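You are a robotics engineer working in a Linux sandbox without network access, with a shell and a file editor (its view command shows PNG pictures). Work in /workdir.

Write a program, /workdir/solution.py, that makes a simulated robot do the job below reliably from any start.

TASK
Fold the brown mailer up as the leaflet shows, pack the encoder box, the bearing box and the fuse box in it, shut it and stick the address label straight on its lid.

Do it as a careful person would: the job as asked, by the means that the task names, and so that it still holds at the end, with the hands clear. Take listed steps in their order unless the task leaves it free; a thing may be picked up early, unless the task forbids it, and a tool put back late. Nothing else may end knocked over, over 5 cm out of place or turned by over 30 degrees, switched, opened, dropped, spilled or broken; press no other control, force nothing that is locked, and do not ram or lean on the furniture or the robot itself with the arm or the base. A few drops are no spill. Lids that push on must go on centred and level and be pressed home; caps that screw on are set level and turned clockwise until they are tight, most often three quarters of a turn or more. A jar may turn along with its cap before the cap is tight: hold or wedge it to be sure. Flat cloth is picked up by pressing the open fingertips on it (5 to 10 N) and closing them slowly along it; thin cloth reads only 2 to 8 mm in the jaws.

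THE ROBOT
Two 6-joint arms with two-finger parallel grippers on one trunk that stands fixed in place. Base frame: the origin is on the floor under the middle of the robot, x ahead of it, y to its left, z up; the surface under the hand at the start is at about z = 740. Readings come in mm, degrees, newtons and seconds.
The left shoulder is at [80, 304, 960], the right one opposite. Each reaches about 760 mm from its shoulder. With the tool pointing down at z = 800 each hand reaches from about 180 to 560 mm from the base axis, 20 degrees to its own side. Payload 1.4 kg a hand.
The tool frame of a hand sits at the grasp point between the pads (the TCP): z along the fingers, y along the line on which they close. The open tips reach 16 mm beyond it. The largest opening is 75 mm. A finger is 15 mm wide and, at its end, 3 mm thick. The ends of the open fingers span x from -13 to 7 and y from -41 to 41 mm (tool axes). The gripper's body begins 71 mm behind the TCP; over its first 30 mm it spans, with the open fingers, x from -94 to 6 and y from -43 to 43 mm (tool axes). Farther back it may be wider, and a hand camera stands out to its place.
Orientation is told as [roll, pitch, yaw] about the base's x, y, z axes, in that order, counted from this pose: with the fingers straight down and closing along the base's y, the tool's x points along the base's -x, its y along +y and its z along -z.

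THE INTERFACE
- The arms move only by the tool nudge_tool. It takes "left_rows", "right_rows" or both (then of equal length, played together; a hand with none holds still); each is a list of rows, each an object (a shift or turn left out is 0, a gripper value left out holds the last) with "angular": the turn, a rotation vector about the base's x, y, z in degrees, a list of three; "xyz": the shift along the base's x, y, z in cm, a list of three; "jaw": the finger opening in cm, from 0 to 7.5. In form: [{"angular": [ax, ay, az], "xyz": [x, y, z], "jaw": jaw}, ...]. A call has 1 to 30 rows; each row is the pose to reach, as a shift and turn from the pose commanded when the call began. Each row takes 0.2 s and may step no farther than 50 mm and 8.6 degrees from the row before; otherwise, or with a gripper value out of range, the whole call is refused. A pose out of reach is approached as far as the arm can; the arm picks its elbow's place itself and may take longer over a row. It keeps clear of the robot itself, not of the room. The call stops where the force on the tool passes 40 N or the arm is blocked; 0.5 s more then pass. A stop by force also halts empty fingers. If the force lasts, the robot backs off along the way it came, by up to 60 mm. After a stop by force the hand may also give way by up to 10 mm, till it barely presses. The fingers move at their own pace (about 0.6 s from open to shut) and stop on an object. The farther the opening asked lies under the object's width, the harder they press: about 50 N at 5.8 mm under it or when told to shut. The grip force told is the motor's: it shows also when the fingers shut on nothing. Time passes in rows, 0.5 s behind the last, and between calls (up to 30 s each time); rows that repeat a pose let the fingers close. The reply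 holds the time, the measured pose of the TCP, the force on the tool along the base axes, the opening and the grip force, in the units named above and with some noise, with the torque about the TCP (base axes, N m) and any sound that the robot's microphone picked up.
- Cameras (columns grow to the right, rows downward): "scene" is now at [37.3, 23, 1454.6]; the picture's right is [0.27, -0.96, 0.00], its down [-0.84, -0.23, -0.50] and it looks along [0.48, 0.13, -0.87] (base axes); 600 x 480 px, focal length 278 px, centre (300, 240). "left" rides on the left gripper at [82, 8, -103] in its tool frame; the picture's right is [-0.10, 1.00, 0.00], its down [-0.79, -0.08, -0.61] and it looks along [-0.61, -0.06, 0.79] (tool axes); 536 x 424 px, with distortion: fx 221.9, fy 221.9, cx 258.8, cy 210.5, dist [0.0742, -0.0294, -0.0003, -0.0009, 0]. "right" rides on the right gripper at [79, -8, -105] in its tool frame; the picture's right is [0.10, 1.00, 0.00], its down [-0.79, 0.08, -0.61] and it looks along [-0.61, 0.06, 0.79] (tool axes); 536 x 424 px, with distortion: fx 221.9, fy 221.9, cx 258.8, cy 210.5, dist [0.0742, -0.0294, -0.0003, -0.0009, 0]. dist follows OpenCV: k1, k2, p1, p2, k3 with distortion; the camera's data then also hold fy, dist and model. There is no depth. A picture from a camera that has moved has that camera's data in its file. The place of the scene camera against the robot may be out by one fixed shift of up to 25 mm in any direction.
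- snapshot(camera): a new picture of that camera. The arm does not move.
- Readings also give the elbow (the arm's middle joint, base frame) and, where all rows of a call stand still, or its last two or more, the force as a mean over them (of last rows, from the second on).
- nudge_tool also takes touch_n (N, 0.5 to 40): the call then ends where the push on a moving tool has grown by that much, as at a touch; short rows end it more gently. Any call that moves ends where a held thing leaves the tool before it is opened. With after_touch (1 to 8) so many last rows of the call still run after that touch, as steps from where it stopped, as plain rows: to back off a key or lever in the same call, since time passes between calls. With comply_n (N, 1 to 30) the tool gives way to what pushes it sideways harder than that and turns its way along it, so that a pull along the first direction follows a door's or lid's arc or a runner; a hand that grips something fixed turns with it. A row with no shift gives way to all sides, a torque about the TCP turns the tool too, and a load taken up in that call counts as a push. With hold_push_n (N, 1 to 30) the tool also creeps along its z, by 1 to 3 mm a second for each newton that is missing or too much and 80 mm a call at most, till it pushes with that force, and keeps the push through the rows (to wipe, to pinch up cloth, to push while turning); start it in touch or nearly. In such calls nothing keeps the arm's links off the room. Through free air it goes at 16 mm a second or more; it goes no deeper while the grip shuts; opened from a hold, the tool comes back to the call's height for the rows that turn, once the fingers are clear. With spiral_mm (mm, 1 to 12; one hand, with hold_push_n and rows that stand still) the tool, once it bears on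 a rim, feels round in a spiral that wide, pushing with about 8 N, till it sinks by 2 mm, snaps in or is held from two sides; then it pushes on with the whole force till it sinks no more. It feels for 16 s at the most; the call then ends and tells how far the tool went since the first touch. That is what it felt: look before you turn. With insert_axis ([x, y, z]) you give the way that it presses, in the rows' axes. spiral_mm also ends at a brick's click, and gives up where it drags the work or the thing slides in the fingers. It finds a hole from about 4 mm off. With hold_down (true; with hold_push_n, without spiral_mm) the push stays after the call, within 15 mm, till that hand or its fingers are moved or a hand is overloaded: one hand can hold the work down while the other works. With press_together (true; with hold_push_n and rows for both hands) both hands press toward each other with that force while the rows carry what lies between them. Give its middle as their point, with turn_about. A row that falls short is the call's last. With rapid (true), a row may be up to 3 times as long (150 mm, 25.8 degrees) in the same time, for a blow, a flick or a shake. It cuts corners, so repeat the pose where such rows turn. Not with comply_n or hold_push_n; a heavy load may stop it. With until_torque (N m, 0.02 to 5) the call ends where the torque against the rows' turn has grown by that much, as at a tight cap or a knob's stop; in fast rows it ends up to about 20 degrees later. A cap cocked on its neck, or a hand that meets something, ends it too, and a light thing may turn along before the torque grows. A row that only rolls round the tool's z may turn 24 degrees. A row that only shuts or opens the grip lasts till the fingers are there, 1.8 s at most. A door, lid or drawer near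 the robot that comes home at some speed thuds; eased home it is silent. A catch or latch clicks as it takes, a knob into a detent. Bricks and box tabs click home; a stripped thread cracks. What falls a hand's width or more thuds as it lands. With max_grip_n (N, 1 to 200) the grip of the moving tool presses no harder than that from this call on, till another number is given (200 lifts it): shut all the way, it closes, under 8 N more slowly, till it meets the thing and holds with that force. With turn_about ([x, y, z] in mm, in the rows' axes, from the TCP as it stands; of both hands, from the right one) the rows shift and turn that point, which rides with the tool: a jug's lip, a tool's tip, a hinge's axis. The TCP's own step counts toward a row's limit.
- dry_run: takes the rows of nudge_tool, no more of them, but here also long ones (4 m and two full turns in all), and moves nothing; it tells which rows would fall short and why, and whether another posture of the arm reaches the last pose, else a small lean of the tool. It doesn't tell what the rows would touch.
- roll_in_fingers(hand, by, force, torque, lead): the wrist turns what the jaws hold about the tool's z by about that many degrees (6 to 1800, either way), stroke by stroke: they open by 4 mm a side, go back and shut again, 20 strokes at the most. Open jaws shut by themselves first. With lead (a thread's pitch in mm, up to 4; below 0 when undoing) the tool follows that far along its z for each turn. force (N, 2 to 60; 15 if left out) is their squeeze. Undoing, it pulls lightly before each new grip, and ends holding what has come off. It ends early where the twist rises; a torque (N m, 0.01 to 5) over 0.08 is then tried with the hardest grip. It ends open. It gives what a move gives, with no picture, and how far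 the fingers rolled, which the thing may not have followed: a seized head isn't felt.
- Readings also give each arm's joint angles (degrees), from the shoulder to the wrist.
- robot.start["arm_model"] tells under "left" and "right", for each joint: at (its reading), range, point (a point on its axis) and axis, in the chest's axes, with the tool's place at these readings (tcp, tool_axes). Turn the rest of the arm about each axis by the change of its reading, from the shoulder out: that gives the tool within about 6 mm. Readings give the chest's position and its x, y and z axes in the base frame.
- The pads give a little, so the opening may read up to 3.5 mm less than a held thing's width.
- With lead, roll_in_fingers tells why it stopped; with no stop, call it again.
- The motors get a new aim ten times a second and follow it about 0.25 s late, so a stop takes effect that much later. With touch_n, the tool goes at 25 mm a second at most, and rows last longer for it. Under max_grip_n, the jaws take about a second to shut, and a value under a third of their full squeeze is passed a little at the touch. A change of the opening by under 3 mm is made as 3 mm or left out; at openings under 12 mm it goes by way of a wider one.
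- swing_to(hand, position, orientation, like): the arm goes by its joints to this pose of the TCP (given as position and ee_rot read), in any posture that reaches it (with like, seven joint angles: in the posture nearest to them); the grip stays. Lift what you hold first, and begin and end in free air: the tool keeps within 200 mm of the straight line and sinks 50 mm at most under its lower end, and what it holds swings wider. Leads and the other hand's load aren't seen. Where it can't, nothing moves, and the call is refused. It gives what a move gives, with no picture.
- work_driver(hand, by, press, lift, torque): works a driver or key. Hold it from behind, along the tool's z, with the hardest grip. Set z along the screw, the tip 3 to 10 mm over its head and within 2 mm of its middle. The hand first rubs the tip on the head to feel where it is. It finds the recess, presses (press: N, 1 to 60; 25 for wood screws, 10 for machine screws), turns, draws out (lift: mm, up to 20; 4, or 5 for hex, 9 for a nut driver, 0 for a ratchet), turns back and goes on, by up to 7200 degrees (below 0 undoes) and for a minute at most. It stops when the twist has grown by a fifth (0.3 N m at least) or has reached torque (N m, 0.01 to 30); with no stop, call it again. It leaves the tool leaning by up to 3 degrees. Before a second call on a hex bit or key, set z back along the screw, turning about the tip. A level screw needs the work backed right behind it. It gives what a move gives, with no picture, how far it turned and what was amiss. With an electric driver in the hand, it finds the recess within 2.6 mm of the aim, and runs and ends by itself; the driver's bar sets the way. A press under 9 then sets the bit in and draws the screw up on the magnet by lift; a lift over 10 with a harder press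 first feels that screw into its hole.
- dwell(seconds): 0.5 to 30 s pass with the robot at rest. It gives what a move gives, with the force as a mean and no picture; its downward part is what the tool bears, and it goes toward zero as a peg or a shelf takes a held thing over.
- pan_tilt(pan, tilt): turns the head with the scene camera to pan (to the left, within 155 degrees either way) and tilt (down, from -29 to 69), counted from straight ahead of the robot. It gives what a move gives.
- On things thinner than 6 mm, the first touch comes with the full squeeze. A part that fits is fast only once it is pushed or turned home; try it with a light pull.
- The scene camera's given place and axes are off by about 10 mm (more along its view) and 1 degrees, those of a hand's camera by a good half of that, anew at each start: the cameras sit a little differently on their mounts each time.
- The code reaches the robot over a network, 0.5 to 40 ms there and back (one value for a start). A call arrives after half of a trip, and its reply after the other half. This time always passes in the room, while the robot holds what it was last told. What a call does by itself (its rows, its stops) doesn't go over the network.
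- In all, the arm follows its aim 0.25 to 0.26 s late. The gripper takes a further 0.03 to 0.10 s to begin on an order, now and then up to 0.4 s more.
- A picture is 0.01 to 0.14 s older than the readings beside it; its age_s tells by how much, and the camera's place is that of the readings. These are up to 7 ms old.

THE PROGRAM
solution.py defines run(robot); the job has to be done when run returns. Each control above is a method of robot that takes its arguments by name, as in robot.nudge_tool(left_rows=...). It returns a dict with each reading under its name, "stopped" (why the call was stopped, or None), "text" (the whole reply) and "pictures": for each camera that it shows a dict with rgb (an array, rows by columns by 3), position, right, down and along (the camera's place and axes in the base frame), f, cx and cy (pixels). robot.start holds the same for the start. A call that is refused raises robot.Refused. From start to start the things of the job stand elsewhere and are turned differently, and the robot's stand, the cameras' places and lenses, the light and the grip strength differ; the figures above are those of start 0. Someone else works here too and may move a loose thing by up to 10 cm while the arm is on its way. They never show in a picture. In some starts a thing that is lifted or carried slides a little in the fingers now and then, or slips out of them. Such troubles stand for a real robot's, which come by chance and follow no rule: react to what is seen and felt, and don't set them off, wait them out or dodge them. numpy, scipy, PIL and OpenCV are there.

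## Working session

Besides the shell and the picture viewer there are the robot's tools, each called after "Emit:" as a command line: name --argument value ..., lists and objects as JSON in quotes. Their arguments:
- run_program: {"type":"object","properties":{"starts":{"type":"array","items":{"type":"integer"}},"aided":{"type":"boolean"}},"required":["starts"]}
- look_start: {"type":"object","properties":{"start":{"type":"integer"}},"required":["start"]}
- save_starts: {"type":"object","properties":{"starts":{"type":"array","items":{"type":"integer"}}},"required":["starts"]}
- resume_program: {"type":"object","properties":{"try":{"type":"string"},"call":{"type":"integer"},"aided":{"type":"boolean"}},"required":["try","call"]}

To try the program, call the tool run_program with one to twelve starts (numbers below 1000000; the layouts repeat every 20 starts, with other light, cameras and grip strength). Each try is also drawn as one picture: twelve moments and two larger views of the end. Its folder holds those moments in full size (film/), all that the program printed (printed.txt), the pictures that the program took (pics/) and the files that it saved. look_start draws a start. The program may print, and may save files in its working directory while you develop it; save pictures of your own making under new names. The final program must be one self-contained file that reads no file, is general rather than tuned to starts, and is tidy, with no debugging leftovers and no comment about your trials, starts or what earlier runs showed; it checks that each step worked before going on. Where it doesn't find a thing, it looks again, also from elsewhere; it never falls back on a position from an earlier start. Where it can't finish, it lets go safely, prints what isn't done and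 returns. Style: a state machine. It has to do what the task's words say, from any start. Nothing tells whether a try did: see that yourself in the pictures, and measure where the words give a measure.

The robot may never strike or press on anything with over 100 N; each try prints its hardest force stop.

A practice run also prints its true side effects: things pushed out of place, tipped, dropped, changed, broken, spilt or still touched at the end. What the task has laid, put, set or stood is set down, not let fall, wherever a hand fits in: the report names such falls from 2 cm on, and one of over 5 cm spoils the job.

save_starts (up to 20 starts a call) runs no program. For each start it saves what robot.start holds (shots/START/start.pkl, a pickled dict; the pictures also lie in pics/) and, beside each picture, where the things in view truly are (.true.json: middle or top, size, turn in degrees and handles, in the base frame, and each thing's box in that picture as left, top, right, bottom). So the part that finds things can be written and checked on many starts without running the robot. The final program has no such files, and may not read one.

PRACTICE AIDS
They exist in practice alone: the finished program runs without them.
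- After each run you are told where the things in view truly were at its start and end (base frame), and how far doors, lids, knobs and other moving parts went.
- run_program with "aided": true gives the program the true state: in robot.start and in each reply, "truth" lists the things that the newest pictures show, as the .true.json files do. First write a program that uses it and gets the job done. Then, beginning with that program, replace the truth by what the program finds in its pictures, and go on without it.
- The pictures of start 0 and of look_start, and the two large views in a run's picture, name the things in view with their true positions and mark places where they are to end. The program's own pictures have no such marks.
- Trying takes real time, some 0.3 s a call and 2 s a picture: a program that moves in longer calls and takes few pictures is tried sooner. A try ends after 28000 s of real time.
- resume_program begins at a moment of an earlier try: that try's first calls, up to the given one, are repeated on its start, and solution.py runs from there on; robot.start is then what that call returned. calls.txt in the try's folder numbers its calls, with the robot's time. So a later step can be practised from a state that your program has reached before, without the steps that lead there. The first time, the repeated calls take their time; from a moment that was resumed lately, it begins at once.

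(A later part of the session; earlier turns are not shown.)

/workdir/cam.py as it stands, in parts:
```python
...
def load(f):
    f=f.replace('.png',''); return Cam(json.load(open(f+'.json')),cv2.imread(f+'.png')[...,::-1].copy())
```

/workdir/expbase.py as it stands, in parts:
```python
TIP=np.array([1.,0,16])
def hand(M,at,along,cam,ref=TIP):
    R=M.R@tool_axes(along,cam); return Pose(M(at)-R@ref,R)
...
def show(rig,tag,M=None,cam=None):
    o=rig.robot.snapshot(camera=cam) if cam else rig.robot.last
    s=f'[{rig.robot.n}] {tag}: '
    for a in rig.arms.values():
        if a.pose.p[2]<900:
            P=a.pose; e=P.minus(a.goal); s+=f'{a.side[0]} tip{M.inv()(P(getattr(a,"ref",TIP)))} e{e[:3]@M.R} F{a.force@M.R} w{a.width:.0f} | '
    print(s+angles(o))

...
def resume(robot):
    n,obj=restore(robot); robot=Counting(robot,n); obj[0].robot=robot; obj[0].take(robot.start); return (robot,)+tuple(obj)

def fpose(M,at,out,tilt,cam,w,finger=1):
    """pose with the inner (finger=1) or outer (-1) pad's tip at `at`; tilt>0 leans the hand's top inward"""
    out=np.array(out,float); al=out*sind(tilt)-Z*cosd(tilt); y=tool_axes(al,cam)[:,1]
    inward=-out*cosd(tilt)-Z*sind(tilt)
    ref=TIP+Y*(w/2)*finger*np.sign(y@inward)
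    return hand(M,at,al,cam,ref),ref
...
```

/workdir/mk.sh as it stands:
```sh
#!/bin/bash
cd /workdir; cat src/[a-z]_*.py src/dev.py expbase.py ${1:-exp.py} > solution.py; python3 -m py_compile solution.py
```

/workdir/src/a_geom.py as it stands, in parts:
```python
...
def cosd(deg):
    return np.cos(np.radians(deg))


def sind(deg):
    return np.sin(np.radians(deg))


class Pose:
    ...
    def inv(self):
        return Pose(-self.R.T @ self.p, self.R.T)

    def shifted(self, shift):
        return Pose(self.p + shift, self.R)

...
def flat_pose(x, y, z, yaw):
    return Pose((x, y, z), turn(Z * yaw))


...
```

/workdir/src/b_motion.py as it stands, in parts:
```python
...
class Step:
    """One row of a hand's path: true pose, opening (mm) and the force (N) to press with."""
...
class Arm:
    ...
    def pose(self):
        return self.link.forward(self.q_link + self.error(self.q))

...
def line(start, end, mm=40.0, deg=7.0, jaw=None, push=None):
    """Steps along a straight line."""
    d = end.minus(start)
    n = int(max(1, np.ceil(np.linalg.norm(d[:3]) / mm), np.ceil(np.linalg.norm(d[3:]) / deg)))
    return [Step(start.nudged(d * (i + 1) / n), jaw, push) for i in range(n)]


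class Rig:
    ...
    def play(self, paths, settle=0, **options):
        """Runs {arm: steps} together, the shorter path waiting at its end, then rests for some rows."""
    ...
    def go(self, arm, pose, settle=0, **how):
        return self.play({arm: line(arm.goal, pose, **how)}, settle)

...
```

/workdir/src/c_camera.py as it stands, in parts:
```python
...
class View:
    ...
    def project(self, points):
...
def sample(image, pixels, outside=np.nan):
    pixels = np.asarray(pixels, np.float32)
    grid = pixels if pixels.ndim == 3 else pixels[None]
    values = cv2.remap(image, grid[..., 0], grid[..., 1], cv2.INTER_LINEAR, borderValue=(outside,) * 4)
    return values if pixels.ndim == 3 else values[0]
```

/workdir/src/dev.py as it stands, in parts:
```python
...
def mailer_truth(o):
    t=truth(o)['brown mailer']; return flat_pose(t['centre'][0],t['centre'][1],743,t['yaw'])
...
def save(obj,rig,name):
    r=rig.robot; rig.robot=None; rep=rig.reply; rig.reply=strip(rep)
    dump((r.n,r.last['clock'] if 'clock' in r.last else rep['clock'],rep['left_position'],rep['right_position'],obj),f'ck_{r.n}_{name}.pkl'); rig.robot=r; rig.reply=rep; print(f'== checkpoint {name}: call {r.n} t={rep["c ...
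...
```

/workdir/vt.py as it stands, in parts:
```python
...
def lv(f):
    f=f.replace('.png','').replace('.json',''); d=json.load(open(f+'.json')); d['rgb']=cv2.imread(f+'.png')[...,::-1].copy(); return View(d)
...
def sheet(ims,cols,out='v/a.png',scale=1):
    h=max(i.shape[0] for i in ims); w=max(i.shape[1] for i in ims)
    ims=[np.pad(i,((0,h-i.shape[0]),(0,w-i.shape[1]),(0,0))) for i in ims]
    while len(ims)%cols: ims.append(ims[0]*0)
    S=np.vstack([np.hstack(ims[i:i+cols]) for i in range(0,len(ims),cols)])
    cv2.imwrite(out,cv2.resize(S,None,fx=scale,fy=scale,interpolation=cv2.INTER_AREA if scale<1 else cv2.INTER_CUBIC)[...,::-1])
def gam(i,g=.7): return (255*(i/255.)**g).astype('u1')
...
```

```bash
cd /workdir; python3 - <<'E'
from vt import *
import json
ims=[]
for s in range(20):
    v=lv(f'shots/{s}/pics/000_scene'); k=4.
    xs=np.arange(900,0,-k); ys=np.arange(650,-650,-k); G=np.stack(np.broadcast_arrays(xs[:,None],ys[None],740.),-1)
    im=gam(sample(v.rgb,v.project(G),0).astype('u1'),.65).copy()
    for x in (200,400,600): cv2.line(im,(0,int((900-x)/k)),(8,int((900-x)/k)),(255,0,0),1); cv2.circle(im,(int(650/k),int((900-x)/k)),2,(255,0,0),-1)
    for t in json.load(open(f'shots/{s}/pics/000_scene.true.json')):
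        if t['name'] in('label feeder','encoder box','bearing box','fuse box'):
            P=flat_pose(*t['centre'],t['yaw']); a,b=t['size'][:2]; c=P([[a/2,b/2,0],[-a/2,b/2,0],[-a/2,-b/2,0],[a/2,-b/2,0]])
            cv2.polylines(im,[np.c_[(650-c[:,1])/k,(900-c[:,0])/k].astype('i4')],True,(0,255,0),1)
    cv2.putText(im,str(s),(4,16),0,.6,(255,255,0),2); ims.append(im)
sheet(ims,5)
E
```

```text
Traceback (most recent call last):
  File "<stdin>", line 10, in <module>
TypeError: string indices must be integers, not 'str'
```

View /workdir/v/a.png

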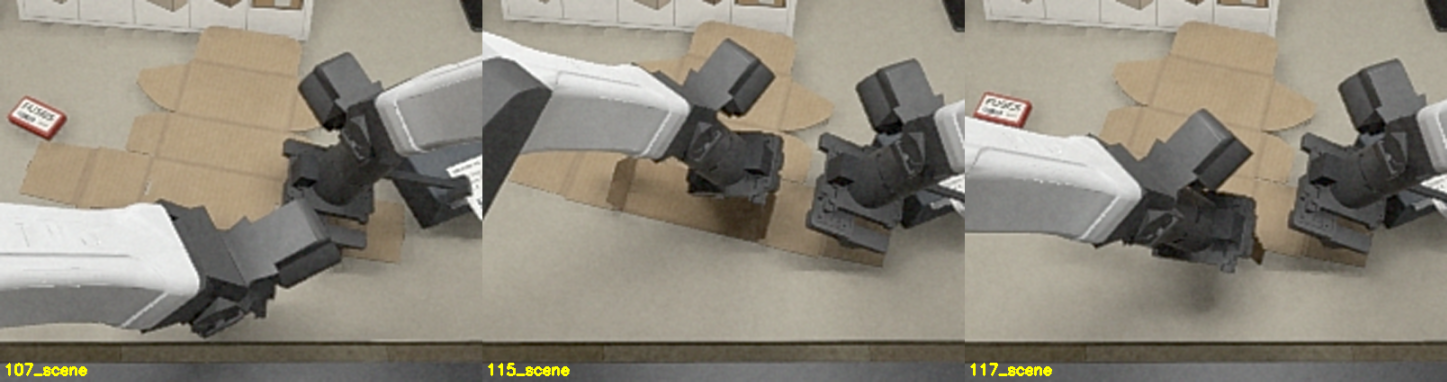

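```bash
cd /workdir && cat >> vt.py <<'E'
def tru(s):
    o={}
    for c in('left','right','scene'):
        d=json.load(open(f'/workdir/shots/{s}/pics/000_{c}.true.json')); o.update({t['name']:t for t in d['things']})
    return o
E
python3 - <<'E'
from vt import *
ims=[]
for s in range(20):
    v=lv(f'shots/{s}/pics/000_scene'); k=4.
    xs=np.arange(900,0,-k); ys=np.arange(650,-650,-k); G=np.stack(np.broadcast_arrays(xs[:,None],ys[None],740.),-1)
    im=gam(sample(v.rgb,v.project(G),0).astype('u1'),.65).copy()
    for x in (200,400,600): cv2.line(im,(0,int((900-x)/k)),(8,int((900-x)/k)),(255,0,0),1); cv2.circle(im,(int(650/k),int((900-x)/k)),2,(255,0,0),-1)
    for t in tru(s).values():
        if t['name'] in('label feeder','encoder box','bearing box','fuse box'):
            P=flat_pose(*t['centre'],t['yaw']); a,b=t['size'][:2]; c=P([[a/2,b/2,0],[-a/2,b/2,0],[-a/2,-b/2,0],[a/2,-b/2,0]])
            cv2.polylines(im,[np.c_[(650-c[:,1])/k,(900-c[:,0])/k].astype('i4')],True,(0,255,0),1)
    cv2.putText(im,str(s),(4,16),0,.6,(255,255,0),2); ims.append(im)
sheet(ims,5)
E
```

```text
(no output)
```

View /workdir/v/a.png

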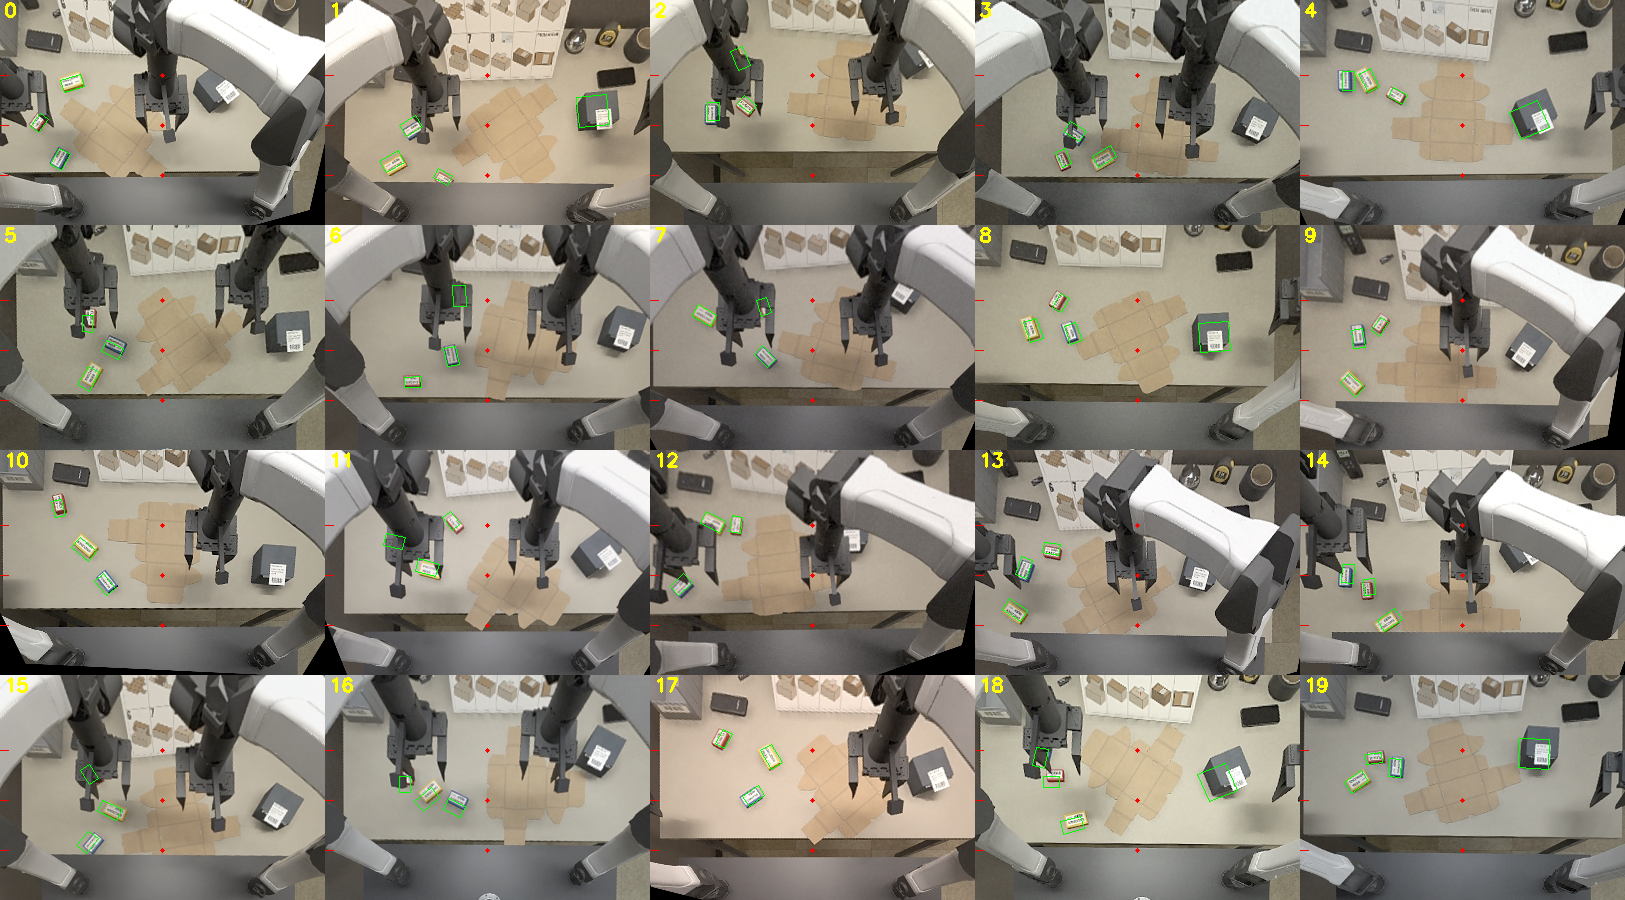

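```bash
cd /workdir && cat >> expbase.py <<'E'
def straddle(rig,arm,M,at,out,cam,T,w0=75,W=20,G=9):
    W=-Z*W; at=np.array(at,float)
    def P(at,t,w):
        p,arm.ref=fpose(M,at,out,t,cam,w); return p
    def tip():
        P(at,0,arm.width); return M.inv()(arm.pose(arm.ref))
    rig.play({arm:line(arm.goal,P(at+Z*30,0,w0),jaw=w0)},settle=2)
    rig.go(arm,P(at-Z*6,0,w0),mm=5,settle=1); at=tip(); rig.play({arm:[Step(P(at,0,w0),push=W*k) for k in (.4,.7,.7)]})
    rig.play({arm:[Step(arm.goal,jaw=0,push=W*.7)]*3},settle=4,max_grip_n=G)
    w=arm.width; p=tip(); show(rig,'squeezed',M)
    rig.play({arm:[Step(P(p,t,w),push=W) for t in np.linspace(3,T,int(T/3.3))]},settle=1); show(rig,'tilt',M)
    rig.play({arm:[Step(P(p,T,w),jaw=min(75,w+10),push=W*.3)]*2+line(P(p,T,w),P(p+Z*45,T*.7,w),mm=15)},max_grip_n=200)
    arm.ref=TIP
E
cat > exp.py <<'E'
def run(robot):
    robot,rig,M=resume(robot); L,R=rig.left,rig.right
    robot.snapshot(camera='scene')
    straddle(rig,L,M,[-170,-22,0],-X,-Y,48)
    M=mailer_truth(robot.last); show(rig,'lifted',M)
    H=hand(M,[55,0,0],[-.45,0,-1],X)
    def U(x,z,t,w=0):   # upper/inner fingertip at x inward of the outer hinge, z above it
        p,L.ref=fpose(M,[-88.2+x,0,z-1.5],-X,-t,-Y,w); return p
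    rig.play({R:line(R.goal,H.shifted(Z*30),jaw=70),L:line(L.goal,U(-175,60,30),jaw=0)+line(U(-175,60,30),U(-165,10,52))})
    rig.play({R:line(R.goal,H.shifted(-Z*8),mm=8)+[Step(H.shifted(-Z*5),push=-Z*22)]},settle=1); show(rig,'hold',M)
    rig.go(L,U(-128,8,52),mm=6,settle=1); show(rig,'under',M,'left')
    save((rig,M),rig,'under')
    def arc(a): 
        r=np.interp(a,[0,90],[128,115]); return U(-r*cosd(a),r*sind(a),np.interp(a,[0,40,90],[52,72,72]))
    for a0,a in ((5,45),(45,95)):
        rig.play({L:[Step(arc(b)) for b in np.arange(a0+5,a+1,5)]},settle=1); show(rig,f'arc{a}',M,'left')
    def roll(psi):
        r=42; x=3.5+r*sind(psi)-5*cosd(psi); z=73+r*cosd(psi)+5*sind(psi); t=np.interp(psi,[0,45,90,135,180],[72,52,30,15,0])
        w=min(60,(x+1.5)/cosd(t)) if psi>30 else psi/30*50
        return Step(U(x,z,t,w),jaw=w)
    for a0,a in ((20,60),(60,100),(100,140),(140,180)):
        rig.play({L:[roll(b) for b in np.arange(a0+5,a+1,5)]},settle=1,max_grip_n=25); show(rig,f'roll{a}',M,'left')
    rig.play({L:[Step(L.goal,jaw=4)]*3}); show(rig,'pinch',M); print(L.squeeze)
    save((rig,M),rig,'pinched')
    rig.play({L:[Step(L.goal,jaw=30)]*3},settle=2); show(rig,'open',M,'left')
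E
./mk.sh
```

```text
(no output)
```

Emit:
resume_program --try "008_start4" --call 27 --aided true

```text
start 4: the program ran to its end; ended at 85 s after 26 calls; force stops 0; side effects: parcel is still touched; parcel left side is still touched; picture: runs/020_start4/film.png
truly, at the start (base frame, mm): brown mailer middle [381.0, 39.0, 741.0], turned -94.0 degrees; encoder box middle [578.0, 373.0, 748.0], turned 28.0 degrees; brown mailer inside top [385.0, 39.0, 743.0], turned -94.0 degrees; bearing box middle [576.0, 457.0, 748.0], turned 180.0 degrees; fuse box middle [517.0, 258.0, 748.0], turned -120.0 degrees; address label middle [377.0, -287.0, 815.0], turned -67.0 degrees; label feeder middle [420.0, -268.0, 777.0], turned -67.0 degrees; brown mailer right inner wall middle [368.0, -165.0, 741.0], turned to -0.0 degrees (shut 90.0, open 0.0); brown mailer right wall top middle [371.0, -126.0, 741.0], turned to -0.0 degrees (shut 90.0, open 0.0); brown mailer right outer wall middle [373.0, -86.0, 741.0], turned to -0.0 degrees (shut 90.0, open 0.0); brown mailer right front ear middle [293.0, -61.0, 741.0], turned to -0.0 degrees (shut 90.0, open 0.0); brown mailer right back ear middle [456.0, -71.0, 741.0], turned to 0.0 degrees (shut 90.0, open 0.0); brown mailer left inner wall middle [394.0, 242.0, 741.0], turned to -0.0 degrees (shut 90.0, open 0.0); brown mailer right lid wing middle [537.0, -74.0, 741.0], turned to 0.0 degrees (shut 90.0, open 0.0)
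truly, at the end (base frame, mm): brown mailer middle [381.0, 39.0, 741.0], turned -94.0 degrees; encoder box middle [578.0, 373.0, 748.0], turned 28.0 degrees; brown mailer inside top [385.0, 39.0, 743.0], turned -94.0 degrees; bearing box middle [576.0, 457.0, 748.0], turned 180.0 degrees; fuse box middle [517.0, 258.0, 748.0], turned -120.0 degrees; address label middle [377.0, -287.0, 815.0], turned -67.0 degrees; brown mailer left outer wall middle [385.0, 107.0, 772.0], turned to 123.1 degrees (shut 90.0, open 0.0); brown mailer left wall top middle [384.0, 85.0, 806.0], turned to 0.7 degrees (shut 90.0, open 0.0); brown mailer right outer wall middle [372.0, -86.0, 741.0], turned to 0.0 degrees (shut 90.0, open 0.0); brown mailer left inner wall middle [382.0, 59.0, 834.0], turned to 9.9 degrees (shut 90.0, open 0.0); brown mailer right front ear middle [292.0, -61.0, 742.0], turned to 0.1 degrees (shut 90.0, open 0.0); brown mailer left back ear middle [469.0, 139.0, 742.0], turned to -0.0 degrees (shut 90.0, open 0.0); brown mailer right back ear middle [455.0, -72.0, 742.0], turned to 0.0 degrees (shut 90.0, open 0.0); brown mailer left front ear middle [306.0, 149.0, 742.0], turned to 0.0 degrees (shut 90.0, open 0.0); brown mailer right wall top middle [370.0, -126.0, 742.0], turned to -0.0 degrees (shut 90.0, open 0.0); brown mailer front wall middle [298.0, 44.0, 742.0], turned to 0.1 degrees (shut 90.0, open 0.0)
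truly, parts that move: brown mailer right inner wall turns from 90 (shut) to 0 (open) degrees: -0 at the start, -0 to -0 on the way, -0 at the end; brown mailer right wall top turns from 90 (shut) to 0 (open) degrees: -0 at the start, -0 to -0 on the way, -0 at the end; brown mailer right outer wall turns from 90 (shut) to 0 (open) degrees: -0 at the start, -0 to 0.1 on the way, 0 at the end; brown mailer right front ear turns from 90 (shut) to 0 (open) degrees: -0 at the start, -0 to 0.1 on the way, 0.1 at the end; brown mailer right back ear turns from 90 (shut) to 0 (open) degrees: 0 at the start, 0 to 0 on the way, 0 at the end; brown mailer left inner wall turns from 90 (shut) to 0 (open) degrees: -0 at the start, -0 to 19.7 on the way, 9.9 at the end; brown mailer right lid wing turns from 90 (shut) to 0 (open) degrees: 0 at the start, 0 to 0 on the way, 0 at the end; brown mailer left wall top turns from 90 (shut) to 0 (open) degrees: -0 at the start, -2.8 to 8.2 on the way, 0.7 at the end
restored /workdir/runs/008_start4/ck_27_cal.pkl 0.1
[32] squeezed: l tip[-169.8  -20.9    3.2] e[ 2.4  0.1 -0.5] F[-0.6 -2.4 12.6] w68 | M[381, 40, 742] -94 t0 
[33] tilt: l tip[-160.9  -19.7   -6.2] e[ 8.   1.  -9.7] F[-2.2 -3.1 18. ] w40 | M[382, 41, 742] -94 t0 Lt=-2 Li=7
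[34] lifted: l tip[-197.9  -21.2   67.1] e[-1.9  1.8  0.1] F[ 2.3  4.3 -1.2] w75 | M[382, 41, 742] -94 t0 Lt=-2 Li=7
[36] hold: l tip[-254.9    1.3    9.4] e[-1.7  1.3  0.9] F[ 4.4 -4.7  1.4] w0 | r tip[55.9 -8.9 -8.1] e[ 0.8 -8.5 -3.1] F[-5.5  3.1 14. ] w70 | M[381, 40, 742] -94 t0 Lt=-2 Li=7
[38] under: l tip[-220.3    0.6    3. ] e[-4.1  0.5 -3.4] F[-6.8  3.9 -0.5] w0 | r tip[56.9 -9.1 -8.6] e[ 1.8 -8.7 -3.5] F[-4.9  3.  15. ] w70 | M[381, 40, 741] -94 t0 Lt=2 Li=12
== checkpoint under: call 38 t=66.8
[40] arc45: l tip[-175.4   -1.7   76.5] e[-1.2 -1.6 -7.8] F[-4.7  3.9 -3.3] w0 | r tip[57.2 -9.1 -8.7] e[ 2.1 -8.7 -3.6] F[-5.4  3.3 15.2] w70 | M[381, 39, 741] -94 t0 Lo=30 Lt=8 Li=20
[42] arc95: l tip[-78.1  -1.4 109.8] e[ 0.  -1.4 -3.3] F[-4.3  3.3 -1.9] w0 | r tip[57.3 -9.2 -8.7] e[ 2.2 -8.8 -3.6] F[-5.4  3.3 14.3] w70 | M[381, 39, 741] -94 t0 Lo=88 Lt=5 Li=16
[44] roll60: l tip[-49.6  -0.1  97. ] e[ 1.4 -0.2 -0.2] F[-0.9  2.  -1.8] w54 | r tip[57.4 -9.3 -8.6] e[ 2.3 -8.8 -3.6] F[-4.7  3.7 14.9] w70 | M[381, 39, 741] -94 t0 Lo=107 Lt=4 Li=14
[46] roll100: l tip[-39.9  -0.8  71.1] e[ 2.6 -0.9  1.6] F[-1.6 -4.7  0.8] w54 | r tip[57.6 -9.1 -8.7] e[ 2.6 -8.6 -3.7] F[-3.5  3.4 15.7] w70 | M[381, 39, 741] -94 t0 Lo=124 Lt=1 Li=8
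[48] roll140: l tip[-53.9   0.8  47.3] e[-0.   0.8  4.7] F[-2.  -6.1  1.9] w36 | r tip[57.6 -9.2 -8.3] e[ 2.5 -8.8 -3.3] F[-4.3  2.9 14.4] w70 | M[381, 39, 741] -94 t0 Lo=128 Lt=-3 Li=5
[50] roll180: l tip[-81.4  -0.1  31.9] e[-1.6 -0.1  2.4] F[-3.5 -5.5  2. ] w10 | r tip[57.6 -9.2 -8.3] e[ 2.5 -8.8 -3.3] F[-4.3  2.8 15.7] w70 | M[381, 39, 741] -94 t0 Lo=106 Lt=-1 Li=8
[51] pinch: l tip[-79.9   1.3  30.9] e[-0.2  1.2  1.4] F[-0.3  0.1  1.4] w4 | r tip[57.7 -9.3 -8.3] e[ 2.6 -8.9 -3.3] F[-4.1  4.2 15.3] w70 | M[381, 39, 741] -94 t0 Lo=105 Lt=1 Li=10
0.1
== checkpoint pinched: call 51 t=83.3
[53] open: l tip[-81.    1.7  30.9] e[-1.2  1.7  1.5] F[0.7 2.5 1.7] w30 | r tip[57.9 -9.2 -8.3] e[ 2.8 -8.7 -3.3] F[-4.4  2.4 15.8] w70 | M[381, 39, 741] -94 t0 Lo=123 Lt=1 Li=10
```

```bash
cd /workdir && ls && cat mk.sh && wc -l src/*.py expbase.py vt.py && cat src/a_geom.py
```

```text
__pycache__
cal1.pkl
cal1.py
cal2.py
cam.py
exp.py
expbase.py
fit0.py
kin.py
lib0.py
mk.sh
pics
runs
shots
solution.py
src
start0
t1.py
t2.py
v
vt.py
#!/bin/bash
cd /workdir; cat src/[a-z]_*.py src/dev.py expbase.py ${1:-exp.py} > solution.py; python3 -m py_compile solution.py
  155 src/a_geom.py
  158 src/b_motion.py
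   54 src/c_camera.py
  131 src/d_blank.py
   44 src/dev.py
   63 expbase.py
   27 vt.py
  632 total
import copy

import cv2
import numpy as np
from scipy.optimize import least_squares
from scipy.spatial.transform import Rotation

X, Y, Z = np.eye(3)
SIDES = ("left", "right")


# ------------------------------------------------------------------ geometry

def unit(v):
    v = np.asarray(v, float)
    return v / np.linalg.norm(v, axis=-1, keepdims=True)


def turn(rotvec):
    """Matrix of a rotation vector in degrees."""
    return cv2.Rodrigues(np.radians(np.asarray(rotvec, float)))[0]


def rotvec(R):
    return Rotation.from_matrix(R).as_rotvec(degrees=True)


def wrap(deg, period=360.0):
    return (deg + period / 2) % period - period / 2


def cosd(deg):
    return np.cos(np.radians(deg))


def sind(deg):
    return np.sin(np.radians(deg))


class Pose:
    """A rigid frame: origin p (mm) and axes R (columns)."""

    def __init__(self, p=(0, 0, 0), R=np.eye(3)):
        self.p = np.array(p, float)
        self.R = np.array(R, float)

    def __mul__(self, other):
        return Pose(self.p + self.R @ other.p, self.R @ other.R)

    def __call__(self, points):
        return np.asarray(points, float) @ self.R.T + self.p

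    def inv(self):
        return Pose(-self.R.T @ self.p, self.R.T)

    def shifted(self, shift):
        return Pose(self.p + shift, self.R)

    def nudged(self, six):
        return Pose(self.p + six[:3], turn(six[3:6]) @ self.R)

    def minus(self, other):
        return np.r_[self.p - other.p, rotvec(self.R @ other.R.T)]

    def toward(self, other, share):
        return self.nudged(other.minus(self) * share)

    @property
    def yaw(self):
        return np.degrees(np.arctan2(self.R[1, 0], self.R[0, 0]))


def flat_pose(x, y, z, yaw):
    return Pose((x, y, z), turn(Z * yaw))


FINGERS_DOWN = np.diag([-1.0, 1.0, -1.0])


def from_rpy(rpy):
    return Rotation.from_euler("xyz", rpy, degrees=True).as_matrix() @ FINGERS_DOWN


def tool_axes(along, camera_side):
    """Tool axes with the fingers along one direction and the camera toward another."""
    z = unit(along)
    y = unit(np.cross(z, camera_side))
    return np.column_stack([np.cross(y, z), y, z])


# ---------------------------------------------------------------- kinematics

JOINT_MIN = np.array([-148, -88, 15, -88, 2, -118.0])
JOINT_MAX = np.array([173, 118, 175, 88, 178, 118.0])
UPPER_ARM, FOREARM, WRIST = 264.0, np.array([245.0, 0, 60]), 74.0
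WRIST_TO_TCP = np.array([44.0, 0, 166.3])
TOOL_AT_ZERO = np.array([[0, 0, 1], [0, 1, 0], [-1, 0, 0.0]])


class Linkage:
    """One arm's kinematics; joint angles in degrees as the robot reads them."""

    def __init__(self, side):
        self.sign = 1 if side == "right" else -1
        self.root = np.array([60.0, -300.0 * self.sign, 960.0])

    def chain(self, q):
        """The tool's pose, and a point and the axis of each joint."""
        s = self.sign
        R1 = turn(Z * s * q[0])
        R2 = R1 @ turn(Y * q[1])
        R3 = R2 @ turn(Y * (q[2] - 90))
        R4 = R3 @ turn(Y * q[3])
        R5 = R4 @ turn(Z * s * (90 - q[4]))
        R = R5 @ turn(X * s * q[5]) @ TOOL_AT_ZERO
        shoulder = self.root + 20 * R1[:, 0]
        elbow = shoulder + UPPER_ARM * R2[:, 2]
        bend = elbow + R3 @ FOREARM
        wrist = bend + WRIST * R4[:, 0]
        points = np.array([self.root, shoulder, elbow, bend, wrist, wrist])
        axes = np.array([s * Z, R1[:, 1], R1[:, 1], R1[:, 1], -s * R4[:, 2], s * R5[:, 0]])
        return Pose(wrist + R @ WRIST_TO_TCP, R), points, axes

    def forward(self, q):
        return self.chain(q)[0]

    def inverse(self, pose):
        """Joint angles for a pose; beyond reach the elbow's angle comes out under its limit."""
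        d = pose.p - pose.R @ WRIST_TO_TCP - self.root
        azimuth = np.degrees(np.arctan2(d[1], d[0]))
        R = turn(-Z * azimuth) @ pose.R
        swing = np.degrees(np.arcsin(np.clip(R[1, 2], -1, 1)))
        pitch = wrap(np.degrees(np.arctan2(-R[2, 2], R[0, 2])) - 90) + 90
        out = np.hypot(d[0], d[1]) - 20 - WRIST * cosd(pitch)
        up = d[2] + WRIST * sind(pitch)
        fore = np.linalg.norm(FOREARM)
        c = (out ** 2 + up ** 2 - UPPER_ARM ** 2 - fore ** 2) / (2 * UPPER_ARM * fore)
        bend = np.arccos(np.clip(c, -1, 1))
        q2 = np.degrees(np.arctan2(out, up) - np.arctan2(fore * np.sin(bend), UPPER_ARM + fore * np.cos(bend)))
        q3 = np.degrees(bend + np.arctan2(FOREARM[2], FOREARM[0]))
        M = (turn(Y * pitch) @ turn(Z * swing)).T @ R
        roll = np.degrees(np.arctan2(M[1, 0], -M[2, 0]))
        s = self.sign
        return np.array([s * azimuth, q2, q3 - 100 * max(c - 1, 0), pitch - q2 - q3 + 90, 90 - s * swing, s * roll])

    def margin(self, pose):
        """Degrees left to the nearest joint limit; below zero the pose is out of reach."""
        q = self.inverse(pose)
        return min((q - JOINT_MIN).min(), (JOINT_MAX - q).min())

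    def jacobian(self, q):
        """Metres of the TCP per radian of each joint."""
        pose, points, axes = self.chain(q)
        return np.cross(axes, (pose.p - points) / 1000).T
```

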